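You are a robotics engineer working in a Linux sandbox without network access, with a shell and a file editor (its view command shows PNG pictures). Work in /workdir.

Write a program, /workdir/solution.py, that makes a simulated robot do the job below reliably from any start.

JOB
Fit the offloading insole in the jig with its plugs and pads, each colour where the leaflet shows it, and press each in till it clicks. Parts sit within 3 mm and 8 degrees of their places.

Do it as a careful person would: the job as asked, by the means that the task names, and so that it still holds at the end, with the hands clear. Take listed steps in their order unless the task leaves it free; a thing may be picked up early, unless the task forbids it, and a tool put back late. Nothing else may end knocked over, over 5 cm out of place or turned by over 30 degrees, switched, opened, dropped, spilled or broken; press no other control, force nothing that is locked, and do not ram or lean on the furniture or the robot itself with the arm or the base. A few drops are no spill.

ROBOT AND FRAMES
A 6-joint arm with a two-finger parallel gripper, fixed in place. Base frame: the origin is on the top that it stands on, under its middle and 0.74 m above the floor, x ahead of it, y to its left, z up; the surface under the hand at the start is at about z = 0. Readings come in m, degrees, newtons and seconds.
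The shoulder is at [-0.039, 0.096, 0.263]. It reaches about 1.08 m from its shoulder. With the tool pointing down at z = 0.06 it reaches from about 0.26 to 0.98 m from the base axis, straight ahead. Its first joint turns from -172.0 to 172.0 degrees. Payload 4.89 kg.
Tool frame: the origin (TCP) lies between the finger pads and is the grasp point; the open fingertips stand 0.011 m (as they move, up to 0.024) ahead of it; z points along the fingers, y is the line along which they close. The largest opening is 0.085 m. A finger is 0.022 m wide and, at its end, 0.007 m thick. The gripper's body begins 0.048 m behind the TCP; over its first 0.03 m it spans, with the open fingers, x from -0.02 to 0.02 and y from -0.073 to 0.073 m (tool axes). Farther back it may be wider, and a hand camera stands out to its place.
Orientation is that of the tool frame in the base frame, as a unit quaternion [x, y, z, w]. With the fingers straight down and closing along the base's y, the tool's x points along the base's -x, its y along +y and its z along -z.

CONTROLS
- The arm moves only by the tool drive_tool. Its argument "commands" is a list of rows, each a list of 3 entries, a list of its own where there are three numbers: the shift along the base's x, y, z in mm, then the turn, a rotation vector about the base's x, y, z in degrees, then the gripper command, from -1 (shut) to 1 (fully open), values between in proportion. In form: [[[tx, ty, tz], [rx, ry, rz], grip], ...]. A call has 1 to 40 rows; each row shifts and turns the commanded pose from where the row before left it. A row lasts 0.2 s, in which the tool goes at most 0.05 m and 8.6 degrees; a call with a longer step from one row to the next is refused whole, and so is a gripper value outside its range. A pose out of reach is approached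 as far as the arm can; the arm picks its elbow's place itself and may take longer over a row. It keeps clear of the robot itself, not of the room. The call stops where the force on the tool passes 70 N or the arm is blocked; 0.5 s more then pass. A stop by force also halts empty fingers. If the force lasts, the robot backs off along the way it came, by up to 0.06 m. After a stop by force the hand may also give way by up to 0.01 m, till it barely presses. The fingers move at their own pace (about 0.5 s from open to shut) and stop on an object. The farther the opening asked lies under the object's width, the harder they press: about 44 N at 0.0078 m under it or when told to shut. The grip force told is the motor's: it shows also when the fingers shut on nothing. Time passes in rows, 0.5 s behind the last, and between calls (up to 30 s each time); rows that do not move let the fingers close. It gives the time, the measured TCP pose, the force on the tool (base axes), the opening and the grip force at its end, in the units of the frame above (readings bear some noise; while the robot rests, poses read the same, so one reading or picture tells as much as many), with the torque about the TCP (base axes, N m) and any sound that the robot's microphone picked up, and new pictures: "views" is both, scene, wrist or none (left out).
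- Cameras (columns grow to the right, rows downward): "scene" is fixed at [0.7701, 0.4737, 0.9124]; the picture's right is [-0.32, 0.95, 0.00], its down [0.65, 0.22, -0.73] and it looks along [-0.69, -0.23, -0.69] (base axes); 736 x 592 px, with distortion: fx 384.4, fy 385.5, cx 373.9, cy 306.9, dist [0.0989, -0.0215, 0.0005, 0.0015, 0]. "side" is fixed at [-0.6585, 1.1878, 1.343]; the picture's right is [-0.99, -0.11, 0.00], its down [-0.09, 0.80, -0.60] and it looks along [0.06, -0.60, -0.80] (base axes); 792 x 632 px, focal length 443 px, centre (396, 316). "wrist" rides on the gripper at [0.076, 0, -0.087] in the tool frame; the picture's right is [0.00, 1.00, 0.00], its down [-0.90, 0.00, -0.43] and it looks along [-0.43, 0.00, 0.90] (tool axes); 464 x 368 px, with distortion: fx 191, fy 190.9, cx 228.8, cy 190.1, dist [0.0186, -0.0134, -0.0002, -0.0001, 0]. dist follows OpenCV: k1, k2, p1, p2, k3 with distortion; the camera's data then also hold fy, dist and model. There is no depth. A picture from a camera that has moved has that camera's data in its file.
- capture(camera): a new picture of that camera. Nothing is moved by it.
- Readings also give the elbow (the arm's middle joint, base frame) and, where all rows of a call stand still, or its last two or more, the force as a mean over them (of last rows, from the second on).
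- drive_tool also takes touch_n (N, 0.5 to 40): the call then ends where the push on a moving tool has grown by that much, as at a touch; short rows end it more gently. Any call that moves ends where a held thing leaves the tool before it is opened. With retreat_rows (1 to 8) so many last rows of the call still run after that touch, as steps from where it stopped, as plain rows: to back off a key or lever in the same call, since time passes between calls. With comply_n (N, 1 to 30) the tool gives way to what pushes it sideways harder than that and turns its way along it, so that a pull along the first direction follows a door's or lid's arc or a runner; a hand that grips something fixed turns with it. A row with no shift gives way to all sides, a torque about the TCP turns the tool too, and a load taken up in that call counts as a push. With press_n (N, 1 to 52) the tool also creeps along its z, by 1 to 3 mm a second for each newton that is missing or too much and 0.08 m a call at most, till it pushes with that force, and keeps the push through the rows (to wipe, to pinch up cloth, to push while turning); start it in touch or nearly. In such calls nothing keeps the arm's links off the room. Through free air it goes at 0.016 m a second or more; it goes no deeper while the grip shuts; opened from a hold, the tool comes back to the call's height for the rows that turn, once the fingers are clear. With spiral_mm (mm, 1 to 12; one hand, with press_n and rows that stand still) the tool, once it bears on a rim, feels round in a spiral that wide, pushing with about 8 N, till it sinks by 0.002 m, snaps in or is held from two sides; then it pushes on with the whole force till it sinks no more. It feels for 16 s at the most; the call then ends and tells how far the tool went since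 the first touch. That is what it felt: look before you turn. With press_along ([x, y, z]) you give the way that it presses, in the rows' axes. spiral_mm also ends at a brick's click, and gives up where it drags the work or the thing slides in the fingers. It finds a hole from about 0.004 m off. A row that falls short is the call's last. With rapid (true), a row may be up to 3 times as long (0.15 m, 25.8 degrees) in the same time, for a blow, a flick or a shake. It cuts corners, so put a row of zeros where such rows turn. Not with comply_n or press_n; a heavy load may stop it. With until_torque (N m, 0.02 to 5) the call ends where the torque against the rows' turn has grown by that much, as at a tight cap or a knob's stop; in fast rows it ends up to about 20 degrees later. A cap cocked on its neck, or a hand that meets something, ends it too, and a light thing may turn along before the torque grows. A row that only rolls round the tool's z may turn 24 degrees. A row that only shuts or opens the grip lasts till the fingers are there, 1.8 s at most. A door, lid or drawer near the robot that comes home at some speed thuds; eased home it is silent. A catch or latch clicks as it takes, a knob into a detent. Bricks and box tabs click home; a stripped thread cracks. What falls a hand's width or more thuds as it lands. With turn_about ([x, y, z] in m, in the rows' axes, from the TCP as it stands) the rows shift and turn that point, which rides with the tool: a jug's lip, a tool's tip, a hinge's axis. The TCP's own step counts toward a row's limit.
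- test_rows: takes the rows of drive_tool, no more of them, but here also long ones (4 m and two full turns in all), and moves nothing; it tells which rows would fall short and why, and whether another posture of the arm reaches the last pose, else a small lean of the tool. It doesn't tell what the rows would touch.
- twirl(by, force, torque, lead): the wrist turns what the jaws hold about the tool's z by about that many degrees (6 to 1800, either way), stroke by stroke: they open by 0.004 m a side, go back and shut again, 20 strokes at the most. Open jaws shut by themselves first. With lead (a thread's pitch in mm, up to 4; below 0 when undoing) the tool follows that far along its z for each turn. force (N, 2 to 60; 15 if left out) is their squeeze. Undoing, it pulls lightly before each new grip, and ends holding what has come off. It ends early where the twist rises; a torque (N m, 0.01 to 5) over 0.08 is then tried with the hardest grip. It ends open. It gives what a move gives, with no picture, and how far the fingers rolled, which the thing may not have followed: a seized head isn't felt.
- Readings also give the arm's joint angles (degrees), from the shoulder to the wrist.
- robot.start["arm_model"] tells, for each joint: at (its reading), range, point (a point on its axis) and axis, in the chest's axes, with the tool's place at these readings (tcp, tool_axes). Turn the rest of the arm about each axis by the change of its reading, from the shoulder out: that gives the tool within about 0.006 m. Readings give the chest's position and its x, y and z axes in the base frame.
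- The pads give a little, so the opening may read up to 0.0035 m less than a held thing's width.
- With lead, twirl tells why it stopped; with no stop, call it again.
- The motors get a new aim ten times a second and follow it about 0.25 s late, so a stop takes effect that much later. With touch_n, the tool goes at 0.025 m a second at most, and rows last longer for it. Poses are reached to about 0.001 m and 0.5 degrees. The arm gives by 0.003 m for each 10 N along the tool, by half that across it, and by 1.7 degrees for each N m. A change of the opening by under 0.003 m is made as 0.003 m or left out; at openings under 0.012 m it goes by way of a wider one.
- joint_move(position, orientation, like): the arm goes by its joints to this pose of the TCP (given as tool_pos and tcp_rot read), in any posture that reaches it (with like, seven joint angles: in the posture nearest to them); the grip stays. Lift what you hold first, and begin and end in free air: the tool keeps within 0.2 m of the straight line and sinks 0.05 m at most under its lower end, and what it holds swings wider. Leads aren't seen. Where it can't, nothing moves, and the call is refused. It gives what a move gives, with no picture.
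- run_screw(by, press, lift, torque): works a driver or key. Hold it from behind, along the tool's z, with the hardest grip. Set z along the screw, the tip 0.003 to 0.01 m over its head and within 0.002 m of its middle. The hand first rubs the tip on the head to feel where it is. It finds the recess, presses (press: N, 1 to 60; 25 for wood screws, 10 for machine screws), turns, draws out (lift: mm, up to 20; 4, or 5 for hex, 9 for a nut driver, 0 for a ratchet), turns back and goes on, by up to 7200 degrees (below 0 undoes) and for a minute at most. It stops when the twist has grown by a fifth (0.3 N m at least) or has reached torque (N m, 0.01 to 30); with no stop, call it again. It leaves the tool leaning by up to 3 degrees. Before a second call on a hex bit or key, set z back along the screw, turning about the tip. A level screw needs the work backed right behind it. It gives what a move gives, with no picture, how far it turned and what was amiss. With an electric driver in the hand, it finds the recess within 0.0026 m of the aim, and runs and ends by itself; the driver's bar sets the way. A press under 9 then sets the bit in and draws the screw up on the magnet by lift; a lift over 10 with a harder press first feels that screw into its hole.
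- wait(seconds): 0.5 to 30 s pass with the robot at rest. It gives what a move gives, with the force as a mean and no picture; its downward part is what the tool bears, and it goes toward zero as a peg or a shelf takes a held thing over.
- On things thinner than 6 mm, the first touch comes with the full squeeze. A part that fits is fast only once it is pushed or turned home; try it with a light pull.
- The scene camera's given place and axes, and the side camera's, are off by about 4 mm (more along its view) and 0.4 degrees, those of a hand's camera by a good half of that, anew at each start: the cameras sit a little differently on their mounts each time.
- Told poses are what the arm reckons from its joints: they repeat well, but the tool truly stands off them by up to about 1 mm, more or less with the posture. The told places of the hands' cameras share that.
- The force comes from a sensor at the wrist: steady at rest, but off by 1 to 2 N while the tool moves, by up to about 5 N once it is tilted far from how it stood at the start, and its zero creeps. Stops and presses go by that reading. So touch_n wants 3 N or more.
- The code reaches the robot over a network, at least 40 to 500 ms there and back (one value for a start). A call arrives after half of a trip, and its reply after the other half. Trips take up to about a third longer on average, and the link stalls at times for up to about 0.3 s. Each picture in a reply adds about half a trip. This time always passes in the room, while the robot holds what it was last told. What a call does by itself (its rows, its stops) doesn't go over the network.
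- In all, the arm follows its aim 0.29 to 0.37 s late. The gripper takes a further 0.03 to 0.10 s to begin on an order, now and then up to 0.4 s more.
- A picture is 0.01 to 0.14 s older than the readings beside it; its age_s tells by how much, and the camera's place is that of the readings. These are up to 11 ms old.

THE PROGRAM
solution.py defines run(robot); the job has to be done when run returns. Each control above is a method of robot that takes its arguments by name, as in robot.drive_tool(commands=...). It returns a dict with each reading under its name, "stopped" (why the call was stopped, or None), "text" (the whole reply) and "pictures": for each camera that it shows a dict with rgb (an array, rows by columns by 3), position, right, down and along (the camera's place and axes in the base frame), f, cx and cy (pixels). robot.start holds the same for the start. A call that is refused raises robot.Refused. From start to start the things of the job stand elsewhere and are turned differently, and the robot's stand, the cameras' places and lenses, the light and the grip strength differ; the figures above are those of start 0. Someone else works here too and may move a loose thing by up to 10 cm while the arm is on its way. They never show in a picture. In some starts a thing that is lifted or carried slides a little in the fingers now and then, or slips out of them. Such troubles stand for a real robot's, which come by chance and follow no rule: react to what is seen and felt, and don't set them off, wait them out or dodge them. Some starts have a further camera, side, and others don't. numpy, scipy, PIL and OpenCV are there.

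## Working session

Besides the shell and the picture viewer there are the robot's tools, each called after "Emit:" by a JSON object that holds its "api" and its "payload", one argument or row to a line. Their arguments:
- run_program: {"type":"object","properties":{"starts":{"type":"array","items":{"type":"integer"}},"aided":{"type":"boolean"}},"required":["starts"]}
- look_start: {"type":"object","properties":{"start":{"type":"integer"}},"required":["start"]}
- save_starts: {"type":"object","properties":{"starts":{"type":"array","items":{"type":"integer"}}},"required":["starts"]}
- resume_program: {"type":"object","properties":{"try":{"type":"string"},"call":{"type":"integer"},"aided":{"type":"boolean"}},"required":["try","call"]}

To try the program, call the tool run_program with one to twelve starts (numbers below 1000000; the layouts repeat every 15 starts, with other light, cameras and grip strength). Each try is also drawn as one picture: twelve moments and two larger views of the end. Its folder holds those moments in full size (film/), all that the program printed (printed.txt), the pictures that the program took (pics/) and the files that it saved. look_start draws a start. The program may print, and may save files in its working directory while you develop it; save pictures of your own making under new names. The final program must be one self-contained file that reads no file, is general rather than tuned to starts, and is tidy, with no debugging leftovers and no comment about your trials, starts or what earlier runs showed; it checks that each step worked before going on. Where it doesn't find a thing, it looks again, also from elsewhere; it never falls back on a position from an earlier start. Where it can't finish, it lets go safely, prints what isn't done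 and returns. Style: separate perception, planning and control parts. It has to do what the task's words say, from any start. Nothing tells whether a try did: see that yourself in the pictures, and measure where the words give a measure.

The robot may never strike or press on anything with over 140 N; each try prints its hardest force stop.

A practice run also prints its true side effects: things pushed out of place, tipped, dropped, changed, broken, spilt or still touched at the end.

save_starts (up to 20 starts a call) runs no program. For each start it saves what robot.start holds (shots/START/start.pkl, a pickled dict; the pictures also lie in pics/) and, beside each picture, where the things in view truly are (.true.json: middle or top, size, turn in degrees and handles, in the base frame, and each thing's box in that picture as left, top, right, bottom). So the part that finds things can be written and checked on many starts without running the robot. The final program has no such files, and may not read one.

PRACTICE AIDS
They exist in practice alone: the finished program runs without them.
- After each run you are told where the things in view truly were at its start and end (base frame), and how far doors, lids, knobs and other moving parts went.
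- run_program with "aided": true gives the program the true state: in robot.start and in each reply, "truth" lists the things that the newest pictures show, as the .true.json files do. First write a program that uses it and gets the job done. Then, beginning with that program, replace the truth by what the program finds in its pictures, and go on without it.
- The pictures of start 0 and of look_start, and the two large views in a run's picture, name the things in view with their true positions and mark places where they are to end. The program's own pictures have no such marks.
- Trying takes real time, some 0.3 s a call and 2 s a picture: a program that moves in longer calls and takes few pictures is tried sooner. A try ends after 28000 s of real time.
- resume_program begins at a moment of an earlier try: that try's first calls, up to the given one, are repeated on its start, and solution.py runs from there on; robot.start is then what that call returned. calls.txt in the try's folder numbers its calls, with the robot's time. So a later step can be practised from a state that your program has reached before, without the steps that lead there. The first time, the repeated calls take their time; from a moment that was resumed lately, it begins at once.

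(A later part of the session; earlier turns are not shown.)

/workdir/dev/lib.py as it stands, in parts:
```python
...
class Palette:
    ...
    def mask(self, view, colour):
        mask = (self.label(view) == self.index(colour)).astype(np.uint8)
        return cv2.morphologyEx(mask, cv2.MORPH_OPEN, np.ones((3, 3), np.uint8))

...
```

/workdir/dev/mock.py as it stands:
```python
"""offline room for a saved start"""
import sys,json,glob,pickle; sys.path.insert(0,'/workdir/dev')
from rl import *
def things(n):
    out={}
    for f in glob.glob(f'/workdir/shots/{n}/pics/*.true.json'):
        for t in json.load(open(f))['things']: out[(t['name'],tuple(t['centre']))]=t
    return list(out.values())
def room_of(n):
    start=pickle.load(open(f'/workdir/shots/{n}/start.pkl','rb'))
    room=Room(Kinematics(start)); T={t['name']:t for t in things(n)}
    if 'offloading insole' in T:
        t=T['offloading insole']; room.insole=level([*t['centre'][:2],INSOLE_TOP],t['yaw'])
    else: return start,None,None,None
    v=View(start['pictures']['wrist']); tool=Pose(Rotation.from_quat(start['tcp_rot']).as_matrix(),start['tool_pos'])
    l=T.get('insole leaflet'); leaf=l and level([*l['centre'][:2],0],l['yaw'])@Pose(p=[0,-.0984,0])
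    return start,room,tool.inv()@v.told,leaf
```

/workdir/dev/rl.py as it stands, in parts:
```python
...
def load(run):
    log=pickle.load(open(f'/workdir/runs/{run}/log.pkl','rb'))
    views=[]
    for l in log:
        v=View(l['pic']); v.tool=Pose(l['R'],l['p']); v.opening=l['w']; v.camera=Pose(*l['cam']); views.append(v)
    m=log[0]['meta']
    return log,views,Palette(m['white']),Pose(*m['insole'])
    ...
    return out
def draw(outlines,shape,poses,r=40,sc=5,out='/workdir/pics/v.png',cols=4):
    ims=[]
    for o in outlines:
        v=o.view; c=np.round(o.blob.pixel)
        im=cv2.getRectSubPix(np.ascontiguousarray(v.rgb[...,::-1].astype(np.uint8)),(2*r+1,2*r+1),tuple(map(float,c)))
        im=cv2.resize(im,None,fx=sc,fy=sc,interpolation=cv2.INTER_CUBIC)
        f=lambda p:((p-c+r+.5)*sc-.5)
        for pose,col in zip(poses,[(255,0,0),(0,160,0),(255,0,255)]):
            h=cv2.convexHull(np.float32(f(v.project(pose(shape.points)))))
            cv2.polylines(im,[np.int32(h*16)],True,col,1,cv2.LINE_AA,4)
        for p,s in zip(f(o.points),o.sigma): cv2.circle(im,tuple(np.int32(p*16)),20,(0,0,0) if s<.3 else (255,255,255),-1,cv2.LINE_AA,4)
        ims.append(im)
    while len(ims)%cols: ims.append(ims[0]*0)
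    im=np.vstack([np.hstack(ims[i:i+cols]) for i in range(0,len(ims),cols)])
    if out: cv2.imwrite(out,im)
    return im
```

```bash
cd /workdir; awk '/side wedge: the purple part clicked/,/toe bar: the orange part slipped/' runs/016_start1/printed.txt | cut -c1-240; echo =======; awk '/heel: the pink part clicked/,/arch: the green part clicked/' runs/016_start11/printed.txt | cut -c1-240
```

```text
side wedge: the purple part clicked in
[1059.7 #113] flip to False
[1081.5 #117] fit green [396.86 571.78  12.37] yaw -20.1 tilt 14.2 misfit 0.63 low 0.2
[1081.5 #117]   move [411.2  567.69  28.86] lean 14 dip 14 head 170 -> [341.26 476.36  33.14] lean 0 dip -0 head 170 w 23.6 open 33.6 flipped False hold [-10.38  -2.22  19.54] result tilt 0
[1093.8 #117]   grip asked 16.6 reads 23.7 force 26
[1101.8 #117]   feel in put_down short 1.3 [0.0, 0.5, 0.6]
[1115.3 #121] fit green [330.49 480.22  13.48] yaw -19.7 tilt 0.0 misfit 0.52 low 8.0
[1125.4 #121]   grip asked 16.6 reads 23.7 force 26
[1127.2 #122]   held [ 0.25  0.2   0.29 -0.01  0.51 -0.9 ]
[1130.0 #122]   STOP stopped in row 6: the held thing left the tool; the commanded pose is now the measured one [0.2959, 0.3833, 0.0773] [41.0, 19.5, 0.0, 132.0, 151.7, 89.9, -100.4]
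arch: the arm didn't get there (stopped in row 6: the held thing left the tool; the commanded pose is now the measured one); trying again
[1143.6 #126] fit green [322.71 399.03   9.7 ] yaw -79.4 tilt 90.3 misfit 0.71 low -0.1
[1143.6 #126]   move [320.03 394.56  26.9 ] lean 10 dip 0 head 6 -> [288.12 492.53  30.3 ] lean 60 dip -60 head 66 w 54.5 open 59.5 flipped False hold [-3.    1.13 17.69] result tilt 30
[1153.7 #126]   STOP stopped in row 1: the held thing left the tool; the commanded pose is now the measured one [0.3204, 0.3957, 0.0284] [35.5, 29.5, 0.0, 134.1, 169.0, 81.2, 30.2]
[1153.7 #126]   grip asked 47.5 reads 49.5 force 4
[1155.1 #126]   grip asked 59.5 reads 60.0 force 0
arch: the green part wasn't gripped; trying again
[1168.9 #130] fit green [322.47 403.05   9.23] yaw -79.6 tilt 89.6 misfit 0.81 low -0.6
[1168.9 #130]   move [321.6  398.35  29.25] lean 22 dip -19 head -177 -> [359.83 329.09  33.38] lean 20 dip -20 head -177 w 54.5 open 59.5 flipped False hold [-5.66 -1.13 19.75] result tilt 90
[1188.0 #130]   STOP stopped in row 1: the held thing left the tool; the commanded pose is now the measured one [0.3223, 0.3981, 0.0308] [42.4, 35.3, 0.0, 139.5, 196.0, 94.0, -141.5]
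[1188.0 #130]   grip asked 47.5 reads 48.9 force 5
[1190.3 #130]   grip asked 59.5 reads 59.7 force 0
arch: the green part wasn't gripped; trying again
[1203.7 #134] fit green [323.42 405.64   9.23] yaw -80.2 tilt 90.4 misfit 0.82 low -0.6
[1203.7 #134]   move [322.19 400.96  29.23] lean 23 dip 20 head 3 -> [344.14 330.6   23.05] lean 40 dip -40 head -177 w 54.5 open 59.5 flipped False hold [ 5.66  1.13 19.75] result tilt 30
[1217.1 #134]   STOP stopped in row 1: the held thing left the tool; the commanded pose is now the measured one [0.3221, 0.402, 0.0306] [43.3, 36.0, 0.0, 139.2, 197.4, 95.0, 39.2]
[1217.1 #134]   grip asked 47.5 reads 49.2 force 6
[1219.3 #134]   grip asked 59.5 reads 59.1 force 0
arch: the green part wasn't gripped; trying again
[1233.4 #138] fit green [324.1  411.84   9.35] yaw -82.6 tilt 89.8 misfit 0.85 low -0.4
[1233.4 #138]   move [325.78 407.25  29.33] lean 22 dip -20 head 4 -> [362.71 329.28  33.38] lean 20 dip -20 head 4 w 54.5 open 59.5 flipped False hold [-5.66  1.13 19.75] result tilt 90
[1245.9 #138]   grip asked 47.5 reads 47.1 force 8
[1248.2 #138]   grip asked 59.5 reads 59.7 force 0
arch: the green part wasn't gripped; trying again
[1261.8 #142] fit green [324.15 414.25   9.28] yaw -82.1 tilt 90.3 misfit 0.77 low -0.6
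[1261.8 #142]   move [321.76 409.78  28.24] lean 14 dip 10 head -177 -> [358.47 330.41  32.32] lean 10 dip 10 head 153 w 54.5 open 59.5 flipped False hold [ 5.83 -1.13 18.7 ] result tilt 90
[1279.5 #142]   grip asked 47.5 reads 52.5 force 17
[1280.9 #142]   STOP stopped in row 3: the held thing left the tool; the commanded pose is now the measured one [0.3245, 0.4076, 0.0475] [34.1, 26.9, 0.0, 127.4, 150.8, 76.9, -149.6]
arch: the green part slipped; trying again
[1291.8 #146] fit green [324.74 416.86   9.74] yaw -83.5 tilt 90.0 misfit 0.65 low -0.1
[1291.8 #146]   move [321.84 412.68  26.97] lean 10 dip 0 head 1 -> [289.02 491.98  30.3 ] lean 60 dip -60 head 61 w 54.5 open 59.5 flipped False hold [-3.    1.13 17.69] result tilt 30
[1304.9 #146]   STOP stopped in row 1: the held thing left the tool; the commanded pose is now the measured one [0.3233, 0.4126, 0.0284] [37.5, 30.4, 0.0, 131.7, 168.1, 82.1, 36.5]
[1304.9 #146]   grip asked 47.5 reads 49.5 force 5
[1307.6 #146]   grip asked 59.5 reads 59.1 force 0
arch: the green part wasn't gripped; trying again
[1321.4 #150] fit green [325.66 421.84   9.19] yaw -84.3 tilt 89.8 misfit 0.82 low -0.6
[1321.4 #150]   move None
arch: there is no room to grip the green part; trying again
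[1343.0 #155] fit green [325.52 421.87   9.77] yaw -82.7 tilt 95.2 misfit 0.86 low -0.4
[1343.0 #155]   move [322.43 417.19  29.56] lean 27 dip 25 head 1 -> [344.16 331.2   23.05] lean 40 dip -40 head -179 w 54.5 open 59.5 flipped False hold [ 5.66  1.13 19.75] result tilt 30
[1359.0 #155]   grip asked 47.5 reads 47.7 force 9
[1361.2 #155]   grip asked 59.5 reads 60.0 force 0
arch: the green part wasn't gripped; trying again
[1374.9 #159] fit green [327.55 426.96   9.19] yaw -85.2 tilt 89.0 misfit 0.80 low -0.6
[1374.9 #159]   move None
arch: there is no room to grip the green part; trying again
[1396.8 #164] fit green [327.55 426.95   9.89] yaw -83.0 tilt 96.4 misfit 0.95 low -0.4
[1396.8 #164]   move [326.02 422.75  27.29] lean 10 dip 3 head -177 -> [360.95 329.16  30.81] lean 10 dip 10 head 153 w 54.5 open 59.5 flipped False hold [ 2.83 -1.13 17.7 ] result tilt 90
[1407.3 #164]   STOP stopped in row 1: the held thing left the tool; the commanded pose is now the measured one [0.3259, 0.4233, 0.0286] [37.2, 30.7, 0.0, 128.6, 162.4, 79.8, -145.6]
[1407.3 #164]   grip asked 47.5 reads 50.1 force 7
[1409.4 #164]   grip asked 59.5 reads 59.7 force 0
arch: the green part wasn't gripped; trying again
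[1421.0 #168] fit green [329.01 433.02   9.44] yaw -82.6 tilt 89.8 misfit 0.60 low -0.5
[1421.0 #168]   move [326.2  428.89  26.71] lean 10 dip -0 head 2 -> [338.91 491.96  30.3 ] lean 60 dip -60 head 62 w 54.5 open 59.5 flipped False hold [-3.    1.13 17.69] result tilt 30
[1433.2 #168]   grip asked 47.5 reads 51.9 force 17
[1434.4 #168]   STOP stopped in row 3: the held thing left the tool; the commanded pose is now the measured one [0.3267, 0.4269, 0.0414] [38.6, 29.1, 0.0, 129.4, 164.4, 82.1, 36.8]
arch: the green part slipped; trying again
[1446.5 #172] fit green [332.04 445.55   9.48] yaw -82.0 tilt 88.8 misfit 0.66 low -0.3
[1446.5 #172]   move [331.31 440.73  29.47] lean 21 dip 18 head 1 -> [344.15 331.01  23.05] lean 40 dip -40 head -179 w 54.5 open 59.5 flipped False hold [ 5.66  1.13 19.75] result tilt 30
[1458.2 #172]   grip asked 47.5 reads 47.1 force 9
[1460.4 #172]   grip asked 59.5 reads 59.7 force 0
arch: the green part wasn't gripped; trying again
arch: the green part could not be fitted
[1475.1 #176] fit orange [214.43 642.11  13.56] yaw 47.4 tilt 0.0 misfit 1.10 low 8.1
[1475.1 #176]   no direct plan
[1475.1 #176]   move [211.78 649.73  33.34] lean 0 dip -0 head 104 -> [228.75 488.12  33.47] lean 0 dip -0 head 104 w 15.0 open 25.0 flipped False hold [ 8.03 -0.73 19.77] result tilt 0
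[1487.6 #176]   grip asked 8.0 reads 14.4 force 27
[1499.9 #176] flip to True
[1523.5 #180] fit orange [230.8  480.19  13.58] yaw 45.3 tilt 0.0 misfit 0.69 low 8.1
[1534.3 #180]   grip asked 8.0 reads 14.1 force 26
[1536.1 #180]   STOP stopped in row 4: the held thing left the tool; the commanded pose is now the measured one [0.2278, 0.4885, 0.0671] [56.0, 45.1, 0.0, 85.3, -49.8, -90.0, -52.4]
toe bar: the orange part slipped; trying again
=======
heel: the pink part clicked in
[ 799.0 #104] flip to True
[ 823.5 #108] fit purple [ 211.19 -253.93   13.81] yaw 152.4 tilt 3.8 misfit 0.58 low 7.8
[ 823.5 #108]   move [ 227.59 -266.66   34.49] lean 4 dip -0 head -38 -> [ 205.91 -392.12   26.17] lean 0 dip -0 head -38 w 18.7 open 28.7 flipped True hold [20.72 -1.33 20.67] result tilt 0
[ 831.0 #108]   grip asked 11.7 reads 18.4 force 22
[ 838.2 #108]   feel in put_down short 1.8 [0.7, 0.0, 0.5]
[ 865.8 #112] fit purple [ 189.03 -379.76    5.43] yaw 151.7 tilt 0.0 misfit 0.15 low -0.1
[ 865.8 #112]   no direct plan
[ 865.8 #112]   move [ 206.1  -391.58   25.1 ] lean 0 dip -0 head 142 -> [ 205.77 -392.32   25.17] lean 0 dip -0 head 142 w 18.7 open 28.7 flipped True hold [-20.72   1.33  19.67] result tilt 0
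[ 879.1 #112]   grip asked 11.7 reads 18.0 force 22
[ 886.5 #112]   feel in put_down short 1.0 [0.1, -0.6, 0.3]
[ 899.3 #116] fit purple [ 189.77 -379.03    5.51] yaw 150.2 tilt 0.0 misfit 0.28 low 0.0
[ 899.3 #116]   no direct plan
[ 899.3 #116]   move [ 206.51 -391.32   25.18] lean 0 dip -0 head 140 -> [ 205.44 -392.79   25.17] lean 0 dip -0 head 140 w 18.7 open 28.7 flipped True hold [-20.72   1.33  19.67] result tilt 0
[ 910.1 #116]   grip asked 11.7 reads 18.4 force 23
[ 929.7 #120] fit purple [ 188.75 -380.1     5.49] yaw 149.4 tilt 0.0 misfit 0.27 low -0.0
[ 929.7 #120]   no direct plan
[ 929.7 #120]   move [ 205.32 -392.62   25.16] lean 0 dip -0 head 139 -> [ 205.27 -393.02   25.17] lean 0 dip -0 head 139 w 18.7 open 28.7 flipped True hold [-20.72   1.33  19.67] result tilt 0
[ 940.6 #120]   grip asked 11.7 reads 18.0 force 22
[ 947.5 #120]   feel in put_down short 0.7 [0.7, -0.8, 0.6]
[ 958.9 #124] fit purple [ 189.58 -379.43    5.53] yaw 148.2 tilt 0.0 misfit 0.25 low 0.0
[ 958.9 #124]   no direct plan
[ 958.9 #124]   move [ 205.88 -392.29   25.2 ] lean 0 dip -0 head 138 -> [ 205.01 -393.35   25.17] lean 0 dip -0 head 138 w 18.7 open 28.7 flipped True hold [-20.72   1.33  19.67] result tilt 0
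[ 968.6 #124]   grip asked 11.7 reads 18.0 force 22
[ 975.9 #124]   feel in put_down short 1.5 [0.5, -0.3, 1.3]
[ 987.0 #128] fit purple [ 189.4  -378.68    5.54] yaw 146.6 tilt 0.0 misfit 0.27 low 0.0
[ 987.0 #128]   no direct plan
[ 987.0 #128]   move [ 205.33 -392.     25.21] lean 0 dip -0 head 136 -> [ 204.63 -393.82   25.17] lean 0 dip -0 head 136 w 18.7 open 28.7 flipped True hold [-20.72   1.33  19.67] result tilt 0
[ 996.9 #128]   grip asked 11.7 reads 18.4 force 22
[1015.1 #132] fit purple [ 189.   -379.96    5.45] yaw 146.0 tilt 0.0 misfit 0.25 low -0.0
[1015.1 #132]   no direct plan
[1015.1 #132]   move [ 204.8  -393.44   25.13] lean 0 dip -0 head 136 -> [ 204.49 -393.98   25.17] lean 0 dip -0 head 136 w 18.7 open 28.7 flipped True hold [-20.72   1.33  19.67] result tilt 0
[1024.8 #132]   grip asked 11.7 reads 18.4 force 22
[1043.0 #136] fit purple [ 189.97 -381.02    5.49] yaw 145.5 tilt 0.0 misfit 0.26 low -0.0
[1043.0 #136]   no direct plan
[1043.0 #136]   move [ 205.66 -394.62   25.16] lean 0 dip -0 head 135 -> [ 204.39 -394.1    25.17] lean 0 dip -0 head 135 w 18.7 open 28.7 flipped True hold [-20.72   1.33  19.67] result tilt 0
[1052.7 #136]   grip asked 11.7 reads 18.0 force 22
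[1068.1 #139]   explore 3 [  0.13  -0.43   0.05 165.57   7.48  29.05] [  0.2   -0.41   0.08 -74.58 -43.38 -11.97]
[1078.4 #140] fit purple [ 189.45 -379.06    5.54] yaw 144.6 tilt 0.0 misfit 0.26 low 0.0
[1078.4 #140]   no direct plan
[1078.4 #140]   move [ 204.93 -392.9    25.21] lean 0 dip -0 head 135 -> [ 204.18 -394.34   25.17] lean 0 dip -0 head 135 w 18.7 open 28.7 flipped True hold [-20.72   1.33  19.67] result tilt 0
[1091.9 #140]   grip asked 11.7 reads 18.4 force 23
[1098.7 #140]   feel in put_down short 1.2 [0.1, -0.1, 0.9]
[1109.9 #144] fit purple [ 189.43 -380.75    5.52] yaw 144.1 tilt 0.0 misfit 0.26 low 0.0
[1109.9 #144]   no direct plan
[1109.9 #144]   move [ 204.77 -394.75   25.19] lean 0 dip -0 head 134 -> [ 204.04 -394.5    25.17] lean 0 dip -0 head 134 w 18.7 open 28.7 flipped True hold [-20.72   1.33  19.67] result tilt 0
[1119.7 #144]   grip asked 11.7 reads 18.4 force 22
[1138.1 #148] fit purple [ 188.27 -379.77    5.53] yaw 143.6 tilt 0.0 misfit 0.26 low 0.0
[1138.1 #148]   no direct plan
[1138.1 #148]   move [ 203.51 -393.88   25.2 ] lean 0 dip -0 head 134 -> [ 203.94 -394.61   25.17] lean 0 dip -0 head 134 w 18.7 open 28.7 flipped True hold [-20.72   1.33  19.67] result tilt 0
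[1147.6 #148]   grip asked 11.7 reads 18.4 force 22
[1154.9 #148]   feel in put_down short 0.8 [0.3, 0.4, 1.7]
[1175.3 #152] fit purple [ 189.16 -380.64    5.56] yaw 143.2 tilt 0.0 misfit 0.26 low 0.1
[1175.3 #152]   no direct plan
[1175.3 #152]   move [ 204.29 -394.86   25.23] lean 0 dip -0 head 133 -> [ 203.83 -394.72   25.17] lean 0 dip -0 head 133 w 18.7 open 28.7 flipped True hold [-20.72   1.33  19.67] result tilt 0
[1188.6 #152]   grip asked 11.7 reads 18.0 force 22
[1195.5 #152]   feel in put_down short 1.4 [0.4, 0.4, 1.1]
[1216.0 #156] fit purple [ 189.47 -380.23    5.57] yaw 142.4 tilt 0.0 misfit 0.26 low 0.1
[1216.0 #156]   no direct plan
[1216.0 #156]   move [ 204.4  -394.66   25.24] lean 0 dip -0 head 132 -> [ 203.64 -394.92   25.17] lean 0 dip -0 head 132 w 18.7 open 28.7 flipped True hold [-20.72   1.33  19.67] result tilt 0
[1229.3 #156]   grip asked 11.7 reads 18.4 force 22
[1248.2 #160] fit purple [ 188.66 -379.76    5.54] yaw 141.7 tilt 0.0 misfit 0.24 low 0.0
[1248.2 #160]   no direct plan
[1248.2 #160]   move [ 203.41 -394.37   25.21] lean 0 dip -0 head 132 -> [ 203.45 -395.11   25.17] lean 0 dip -0 head 132 w 18.7 open 28.7 flipped True hold [-20.72   1.33  19.67] result tilt 0
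[1258.0 #160]   grip asked 11.7 reads 18.4 force 23
side wedge: the purple part could not be fitted
[1267.5 #160] flip to False
[1299.5 #164] fit green [ 150.96 -802.33   13.51] yaw -84.8 tilt 0.0 misfit 0.24 low 8.0
[1313.6 #164]   grip asked 16.6 reads 23.6 force 23
[1315.0 #165]   held [-0.32  0.41  0.17 -0.01  0.23  0.24]
[1322.1 #166]   insole [ 0.52 -0.22 -0.2   0.04  0.01 -0.03] share 0.95
[1322.1 #166]   held [ 0.26  0.03 -0.02  0.01 -0.25 -0.37]
[1326.3 #166]   entry 4 [-0.4  -0.18 -2.4   0.02] [0.5, -0.3, 0.7] [0.07, 0.03, -0.02]
[1334.4 #166]   feel in bed_in short 3.3 [0.3, -0.9, 1.8]
[1340.4 #166]    ['heard: snap'] [-2.5, 9.4, 34.2] z 54.2
arch: the green part clicked in
```

```bash
cd /workdir && for s in 1 6 10 11; do echo == $s; grep -E "leaflet|trying again|STOP|result tilt [1-9]|explore None|refused|misfit (1\.[7-9]|[2-9])" runs/016_start$s/printed.txt | cut -c1-200; done
```

```text
== 1
[  29.9 #  6] leaflet (array([428.3 , 222.44,   0.  ]), np.float64(-85.8))
[ 316.8 # 39] fit yellow [184.92 -52.61  13.31] yaw -107.9 tilt 0.0 misfit 1.90 low 7.8
[ 502.4 # 57]   explore None [  0.36   0.51   0.06 389.87  14.94 -26.01] [  0.28   0.48   0.06 269.77 -45.     0.18]
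[ 502.4 # 57]   explore None [  0.36   0.51   0.06 389.87  14.94 -26.01] [  0.28   0.5    0.07 269.77 -45.     0.18]
[ 509.2 # 58]   explore None [  0.33   0.51   0.06 329.77 -15.11 -25.92] [  0.28   0.48   0.06 269.8  -45.     0.16]
[ 590.9 # 67]   STOP stopped in row 4: the held thing left the tool; the commanded pose is now the measured one [0.1931, 0.4013, 0.0764] [53.1, 34.5, 0.0, 104.1, -41.2, -89.9, -45.8]
third ball: the arm didn't get there (stopped in row 4: the held thing left the tool; the commanded pose is now the measured one); trying again
third ball: the blue part isn't where it was; trying again
[ 661.9 # 76]   move [ 352.35 -245.82   28.27] lean 40 dip -40 head -71 -> [293.4  -15.27  34.68] lean 20 dip 20 head -161 w 16.2 open 26.2 flipped False hold [-6.    0.   22.74] result tilt 30
[ 688.3 # 76]   STOP stopped in row 19: the held thing left the tool; the commanded pose is now the measured one [0.2951, -0.0265, 0.0751] [-27.0, 3.5, 0.0, 152.4, 141.1, 102.2, 131.8]
third ball: the arm didn't get there (stopped in row 19: the held thing left the tool; the commanded pose is now the measured one); trying again
third ball: the blue part isn't where it was; trying again
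[ 740.9 # 82]   refused [297.37 -21.12  46.89] lean 30 dip 30 head -60
[ 754.8 # 83]   move [229.29  16.49  36.95] lean 17 dip 0 head -57 -> [232.21 462.31  30.6 ] lean 60 dip -60 head -87 w 15.6 open 20.6 flipped True hold [-3.    0.   22.76] result tilt 30
[1001.2 #107] fit purple [ 306.26 -145.77   14.18] yaw -173.2 tilt 20.9 misfit 4.06 low 4.8
side wedge: what was seen doesn't match the purple part; trying again
[1130.0 #122]   STOP stopped in row 6: the held thing left the tool; the commanded pose is now the measured one [0.2959, 0.3833, 0.0773] [41.0, 19.5, 0.0, 132.0, 151.7, 89.9, -100.4]
arch: the arm didn't get there (stopped in row 6: the held thing left the tool; the commanded pose is now the measured one); trying again
[1143.6 #126]   move [320.03 394.56  26.9 ] lean 10 dip 0 head 6 -> [288.12 492.53  30.3 ] lean 60 dip -60 head 66 w 54.5 open 59.5 flipped False hold [-3.    1.13 17.69] result tilt 30
[1153.7 #126]   STOP stopped in row 1: the held thing left the tool; the commanded pose is now the measured one [0.3204, 0.3957, 0.0284] [35.5, 29.5, 0.0, 134.1, 169.0, 81.2, 30.2]
arch: the green part wasn't gripped; trying again
[1168.9 #130]   move [321.6  398.35  29.25] lean 22 dip -19 head -177 -> [359.83 329.09  33.38] lean 20 dip -20 head -177 w 54.5 open 59.5 flipped False hold [-5.66 -1.13 19.75] result tilt 90
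[1188.0 #130]   STOP stopped in row 1: the held thing left the tool; the commanded pose is now the measured one [0.3223, 0.3981, 0.0308] [42.4, 35.3, 0.0, 139.5, 196.0, 94.0, -141.5]
arch: the green part wasn't gripped; trying again
[1203.7 #134]   move [322.19 400.96  29.23] lean 23 dip 20 head 3 -> [344.14 330.6   23.05] lean 40 dip -40 head -177 w 54.5 open 59.5 flipped False hold [ 5.66  1.13 19.75] result tilt 30
[1217.1 #134]   STOP stopped in row 1: the held thing left the tool; the commanded pose is now the measured one [0.3221, 0.402, 0.0306] [43.3, 36.0, 0.0, 139.2, 197.4, 95.0, 39.2]
arch: the green part wasn't gripped; trying again
[1233.4 #138]   move [325.78 407.25  29.33] lean 22 dip -20 head 4 -> [362.71 329.28  33.38] lean 20 dip -20 head 4 w 54.5 open 59.5 flipped False hold [-5.66  1.13 19.75] result tilt 90
arch: the green part wasn't gripped; trying again
[1261.8 #142]   move [321.76 409.78  28.24] lean 14 dip 10 head -177 -> [358.47 330.41  32.32] lean 10 dip 10 head 153 w 54.5 open 59.5 flipped False hold [ 5.83 -1.13 18.7 ] result tilt 90
[1280.9 #142]   STOP stopped in row 3: the held thing left the tool; the commanded pose is now the measured one [0.3245, 0.4076, 0.0475] [34.1, 26.9, 0.0, 127.4, 150.8, 76.9, -149.6]
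arch: the green part slipped; trying again
[1291.8 #146]   move [321.84 412.68  26.97] lean 10 dip 0 head 1 -> [289.02 491.98  30.3 ] lean 60 dip -60 head 61 w 54.5 open 59.5 flipped False hold [-3.    1.13 17.69] result tilt 30
[1304.9 #146]   STOP stopped in row 1: the held thing left the tool; the commanded pose is now the measured one [0.3233, 0.4126, 0.0284] [37.5, 30.4, 0.0, 131.7, 168.1, 82.1, 36.5]
arch: the green part wasn't gripped; trying again
arch: there is no room to grip the green part; trying again
[1343.0 #155]   move [322.43 417.19  29.56] lean 27 dip 25 head 1 -> [344.16 331.2   23.05] lean 40 dip -40 head -179 w 54.5 open 59.5 flipped False hold [ 5.66  1.13 19.75] result tilt 30
arch: the green part wasn't gripped; trying again
arch: there is no room to grip the green part; trying again
[1396.8 #164]   move [326.02 422.75  27.29] lean 10 dip 3 head -177 -> [360.95 329.16  30.81] lean 10 dip 10 head 153 w 54.5 open 59.5 flipped False hold [ 2.83 -1.13 17.7 ] result tilt 90
[1407.3 #164]   STOP stopped in row 1: the held thing left the tool; the commanded pose is now the measured one [0.3259, 0.4233, 0.0286] [37.2, 30.7, 0.0, 128.6, 162.4, 79.8, -145.6]
arch: the green part wasn't gripped; trying again
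[1421.0 #168]   move [326.2  428.89  26.71] lean 10 dip -0 head 2 -> [338.91 491.96  30.3 ] lean 60 dip -60 head 62 w 54.5 open 59.5 flipped False hold [-3.    1.13 17.69] result tilt 30
[1434.4 #168]   STOP stopped in row 3: the held thing left the tool; the commanded pose is now the measured one [0.3267, 0.4269, 0.0414] [38.6, 29.1, 0.0, 129.4, 164.4, 82.1, 36.8]
arch: the green part slipped; trying again
[1446.5 #172]   move [331.31 440.73  29.47] lean 21 dip 18 head 1 -> [344.15 331.01  23.05] lean 40 dip -40 head -179 w 54.5 open 59.5 flipped False hold [ 5.66  1.13 19.75] result tilt 30
arch: the green part wasn't gripped; trying again
[1536.1 #180]   STOP stopped in row 4: the held thing left the tool; the commanded pose is now the measured one [0.2278, 0.4885, 0.0671] [56.0, 45.1, 0.0, 85.3, -49.8, -90.0, -52.4]
toe bar: the orange part slipped; trying again
toe bar: the part has shifted in the fingers; trying again
toe bar: the part has shifted in the fingers; trying again
== 6
[  27.4 #  6] leaflet (array([ 487.35, -422.18,    0.  ]), np.float64(177.3))
[ 411.6 # 51]   STOP out of reach, approached as far as the arm can: row 3 (row 3: the arm would meet the robot's body; short by 0.004 m and 0.0 degrees) [0.0233, -0.2788, 0.0582] [-120.4, 43.4, 0.0, 
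side wedge: the purple part is out of sight; trying again
[ 634.0 # 80]   move [ 769.9  -422.63   25.21] lean 33 dip 33 head -98 -> [ 733.16 -316.99   33.32] lean 60 dip -60 head 82 w 55.6 open 65.6 flipped False hold [-0.86  1.13 17.96] result tilt 90
[ 671.1 # 84]   move [ 725.83 -331.53   34.13] lean 5 dip 0 head 79 -> [ 733.66 -318.96   29.3 ] lean 60 dip -60 head 79 w 57.0 open 67.0 flipped False hold [-3.    1.17 17.12] result tilt 30
== 10
[  29.1 #  6] leaflet (array([432.53, 201.05,   0.  ]), np.float64(-91.1))
big toe: there is no room to grip the red part; trying again
first ball: there is no room to grip the red part; trying again
[ 240.2 # 36]   move [409.63 -61.92  31.28] lean 23 dip -18 head 30 -> [361.3  129.91  33.73] lean 15 dip -15 head 90 w 15.6 open 25.6 flipped True hold [-6.    0.   24.76] result tilt 85
[ 284.7 # 40]   move [362.42 139.2   28.09] lean 11 dip 10 head -91 -> [281.29  -3.81  31.99] lean 60 dip -60 head 89 w 16.2 open 26.2 flipped True hold [-6.   -0.   22.74] result tilt 20
[ 323.4 # 43]   refused [314.24 -79.24  46.39] lean 45 dip 45 head -61
[ 323.4 # 43]   refused [314.24 -79.24  46.39] lean 45 dip 45 head -61
[ 323.4 # 43]   refused [314.24 -79.24  46.39] lean 45 dip 45 head -61
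[ 323.4 # 43]   refused [314.24 -79.24  46.39] lean 45 dip 45 head -61
[ 390.2 # 48]   STOP out of reach, approached as far as the arm can: row 4 (row 4: the arm would meet the robot's body; short by 0.001 m and 6.0 degrees) [0.2439, -0.1121, 0.0438] [-59.6, 15.6, 0.0, 1
[ 413.7 # 51] fit yellow [185.41 -52.21  13.86] yaw 67.5 tilt 0.0 misfit 1.78 low 8.4
[ 435.4 # 51]   refused [241.    30.97 105.23] lean 0 dip -0 head 128
[ 435.4 # 51]   refused [241.    30.97 105.23] lean 0 dip -0 head 128
[ 435.4 # 51]   refused [241.    30.97 105.23] lean 0 dip -0 head 128
[ 435.4 # 51]   refused [241.    30.97 105.23] lean 0 dip -0 head 128
[ 435.4 # 51]   refused [241.    30.97 105.23] lean 0 dip -0 head 128
[ 435.4 # 51]   refused [241.    30.97 105.23] lean 0 dip -0 head 128
[ 551.6 # 65]   move [419.42 495.61  26.91] lean 10 dip 10 head -165 -> [365.64 294.6   23.19] lean 60 dip -60 head 75 w 16.2 open 26.2 flipped False hold [-6.   -0.   21.74] result tilt 20
third ball: the part has shifted in the fingers; trying again
third ball: the part has shifted in the fingers; trying again
== 11
[  29.0 #  6] leaflet (array([ 110.35, -535.05,    0.  ]), np.float64(90.8))
big toe: the red part wasn't gripped; trying again
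big toe: the red part isn't where it was; trying again
[  86.0 # 19]   refused [ 327.23 -101.7    48.68] lean 45 dip 45 head -69
third ball: the part has shifted in the fingers; trying again
[ 415.1 # 60]   move [ 191.43 -437.28   26.35] lean 10 dip 10 head 108 -> [ 312.91 -213.49   30.4 ] lean 60 dip -60 head 108 w 15.6 open 25.6 flipped True hold [-3.    0.   21.76] result tilt 110
[ 430.3 # 60]   STOP out of reach, approached as far as the arm can: row 10 (row 10: the arm would meet the robot's body; short by 0.02 m and 6.0 degrees) [0.2915, -0.2541, 0.0751] [-68.7, 10.4, 0.0, 
third ball: the arm didn't get there (out of reach, approached as far as the arm can: row 10 (row 10: the arm would meet the robot's body; short by 0.02 m and 6.0 degrees)); trying again
[ 431.8 # 60]   STOP out of reach, approached as far as the arm can: row 1 (row 1: the arm would meet the robot's body; short by 0.024 m and 6.0 degrees) [0.2915, -0.2543, 0.075] [-68.7, 10.4, 0.0, 14
third ball: the part has shifted in the fingers; trying again
third ball: the part has shifted in the fingers; trying again
[1356.0 #170]   move [ 433.85 -854.71   25.43] lean 7 dip -7 head 174 -> [ 365.18 -729.61   34.13] lean 15 dip -15 head 174 w 41.3 open 51.3 flipped False hold [ 0.   -0.35 18.98] result tilt 85
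[1386.0 #174]   move [ 377.45 -729.52   33.71] lean 4 dip 3 head 176 -> [ 382.34 -724.24   30.71] lean 60 dip -60 head 26 w 41.3 open 51.3 flipped False hold [-6.    0.35 18.98] result tilt 30
[1486.1 #184]   move [173.94 -55.28  32.74] lean 41 dip -38 head -11 -> [ 279.13 -216.15   32.35] lean 60 dip -60 head 49 w 35.9 open 45.9 flipped True hold [-5.27 -1.04 23.56] result tilt 10
```

```bash
cd /workdir
grep -B6 "out of sight" runs/016_start6/printed.txt runs/015_start13/printed.txt | cut -c1-200; grep -B3 "doesn't match" runs/016_start1/printed.txt runs/015_start13/printed.txt | cut -c1-200;  grep -B4 -A3 "no room" runs/016_start10/printed.txt | cut -c1-200; grep -B5 "big toe: the red part wasn" runs/016_start11/printed.txt | cut -c1-200; grep -A4 "out of sight" runs/016_start6/printed.txt runs/015_start13/printed.txt | cut -c1-200;
```

```text
runs/016_start6/printed.txt-[ 533.9 # 66]   held [-0.04  0.07 -0.13  0.   -0.28  0.04]
runs/016_start6/printed.txt-[ 536.9 # 66]   entry 4 [-0.04 -0.24 -0.76  0.37] [-1.6, 1.1, 5.8] [-0.05, 0.02, -0.04]
runs/016_start6/printed.txt-[ 540.5 # 66]   entry 14 [-0.24 -0.24 -3.56  0.15] [-0.7, -0.4, -0.4] [0.03, 0.03, 0.0]
runs/016_start6/printed.txt-[ 547.6 # 66]   feel in bed_in short 3.6 [-0.1, 0.0, 0.8]
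runs/016_start6/printed.txt-[ 552.3 # 66]    ['heard: snap'] [-7.0, 4.8, 27.8] z 48.2
runs/016_start6/printed.txt-heel: the pink part clicked in
runs/016_start6/printed.txt:side wedge: the purple part is out of sight; trying again
--
runs/015_start13/printed.txt-[ 825.0 #101]   feel in put_down short 1.7 [-1.0, 0.5, 0.5]
runs/015_start13/printed.txt-[ 846.2 #105] fit purple [ 207.25 -263.3    13.98] yaw -49.3 tilt 0.0 misfit 0.28 low 8.5
runs/015_start13/printed.txt-[ 846.2 #105]   no direct plan
runs/015_start13/printed.txt-[ 846.2 #105]   move [ 197.08 -248.73   33.65] lean 0 dip -0 head -59 -> [ 189.39 -264.43   32.67] lean 0 dip -0 head 1 w 18.7 open 28.7 flipped False hold [-17.72   1.33 
runs/015_start13/printed.txt-[ 856.6 #105]   grip asked 11.7 reads 18.0 force 25
runs/015_start13/printed.txt-[ 865.2 #105]   feel in put_down short 2.3 [-0.9, 0.3, 0.6]
runs/015_start13/printed.txt:side wedge: the purple part is out of sight; trying again
runs/016_start1/printed.txt-heel: the pink part clicked in
runs/016_start1/printed.txt-[ 976.1 #103] flip to True
runs/016_start1/printed.txt-[1001.2 #107] fit purple [ 306.26 -145.77   14.18] yaw -173.2 tilt 20.9 misfit 4.06 low 4.8
runs/016_start1/printed.txt:side wedge: what was seen doesn't match the purple part; trying again
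--
runs/015_start13/printed.txt-side wedge: the purple part clicked in
runs/015_start13/printed.txt-[ 951.9 #115] flip to False
runs/015_start13/printed.txt-[ 971.2 #119] fit green [843.55 290.46   9.77] yaw -46.2 tilt 87.6 misfit 2.58 low -6.7
runs/015_start13/printed.txt:arch: what was seen doesn't match the green part; trying again
[  43.9 # 10] flip to True
[  79.3 # 14] fit red [404.75 -57.27   6.8 ] yaw -62.4 tilt 88.6 misfit 0.42 low -0.4
[  79.3 # 14]   way up 1.94 at 0.125
[  79.3 # 14]   move None
big toe: there is no room to grip the red part; trying again
[  79.3 # 14] flip to False
[ 104.5 # 18] fit red [240.69 601.63  13.31] yaw 95.9 tilt 0.0 misfit 0.27 low 7.8
[ 104.5 # 18]   way up 1.46 at 0.063
--
[ 208.0 # 29]   explore 3 [  0.34   0.     0.05 180.25  -0.07  15.  ] [  0.35  -0.12   0.06 180.44  -0.23  30.  ]
[ 215.9 # 31] fit red [404.82 -56.97   7.14] yaw 118.6 tilt 89.8 misfit 1.05 low 0.0
[ 215.9 # 31]   way up -1.06 at 0.127
[ 215.9 # 31]   move None
first ball: there is no room to grip the red part; trying again
[ 233.9 # 35]   explore 3 [  0.35  -0.12   0.06 180.47  -0.25  30.  ] [  0.41  -0.12   0.05 270.52 -30.    -0.27]
[ 240.2 # 36] fit red [404.83 -57.19   6.71] yaw -63.1 tilt 88.3 misfit 1.03 low -0.4
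[ 240.2 # 36]   way up 1.99 at 0.096
[  63.4 # 13]   explore 3 [  0.3   -0.05   0.05  20.08   5.15 -14.09] [  0.32  -0.11   0.06  20.14  15.5  -42.25]
[  66.0 # 14] fit red [ 267.63 -127.06   13.58] yaw -9.3 tilt 0.0 misfit 0.21 low 8.1
[  66.0 # 14]   way up 1.59 at 0.076
[  74.5 # 14]   grip asked 7.0 reads 7.6 force 0
[  75.7 # 14]   grip asked 24.0 reads 23.6 force 0
big toe: the red part wasn't gripped; trying again
runs/016_start6/printed.txt:side wedge: the purple part is out of sight; trying again
runs/016_start6/printed.txt-[ 580.0 # 74] fit purple [ 138.82 -387.17   13.51] yaw 19.3 tilt 0.0 misfit 0.54 low 8.0
runs/016_start6/printed.txt-[ 590.0 # 74]   grip asked 11.7 reads 18.1 force 22
runs/016_start6/printed.txt-[ 591.5 # 75]   held [ 0.85  1.05  0.09 -0.03  0.46  1.49]
runs/016_start6/printed.txt-[ 598.2 # 76]   insole [ 0.57  0.13  0.3  -0.    0.01 -0.22] share 0.81
--
runs/015_start13/printed.txt:side wedge: the purple part is out of sight; trying again
runs/015_start13/printed.txt-[ 881.1 #109] flip to True
runs/015_start13/printed.txt-[ 910.3 #113] fit purple [ 206.18 -263.58   13.63] yaw 10.2 tilt 0.0 misfit 0.46 low 8.1
runs/015_start13/printed.txt-[ 923.9 #113]   grip asked 11.7 reads 18.0 force 25
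runs/015_start13/printed.txt-[ 925.5 #114]   held [ 0.36  1.12 -0.26  0.05 -0.08  0.7 ]
```

```bash
cd /workdir && cat > dev/lab.py <<'EOF'
"""lab.py "[(run,idx,colour),..]" : picture with the colour's mask outlined"""
from rl import *
tiles=[]; cache={}
for run,i,col in eval(sys.argv[1]):
    if run not in cache: cache[run]=load(run)
    log,views,pal,ins=cache[run]; v=views[i]
    im=np.ascontiguousarray(v.rgb.astype(np.uint8)); m=pal.mask(v,col)
    cs,_=cv2.findContours(m,cv2.RETR_LIST,cv2.CHAIN_APPROX_NONE); cv2.drawContours(im,cs,-1,(0,255,0),1)
    cv2.putText(im,f"{run} {i} {log[i]['tag']}",(3,14),0,.45,(255,0,0),1); tiles.append(im)
while len(tiles)%4: tiles.append(tiles[0]*0)
cv2.imwrite('/workdir/pics/v.png',np.vstack([np.hstack(tiles[i:i+4]) for i in range(0,len(tiles),4)])[...,::-1])
EOF
cd dev; python lab.py "[('016_start6',i,'purple') for i in range(66,70)]+[('015_start13',i,'purple') for i in range(105,109)]+[('016_start1',i,'purple') for i in range(103,107)]+[('015_start13',i,'green') for i in range(115,119)]"
```

```text
(no output)
```

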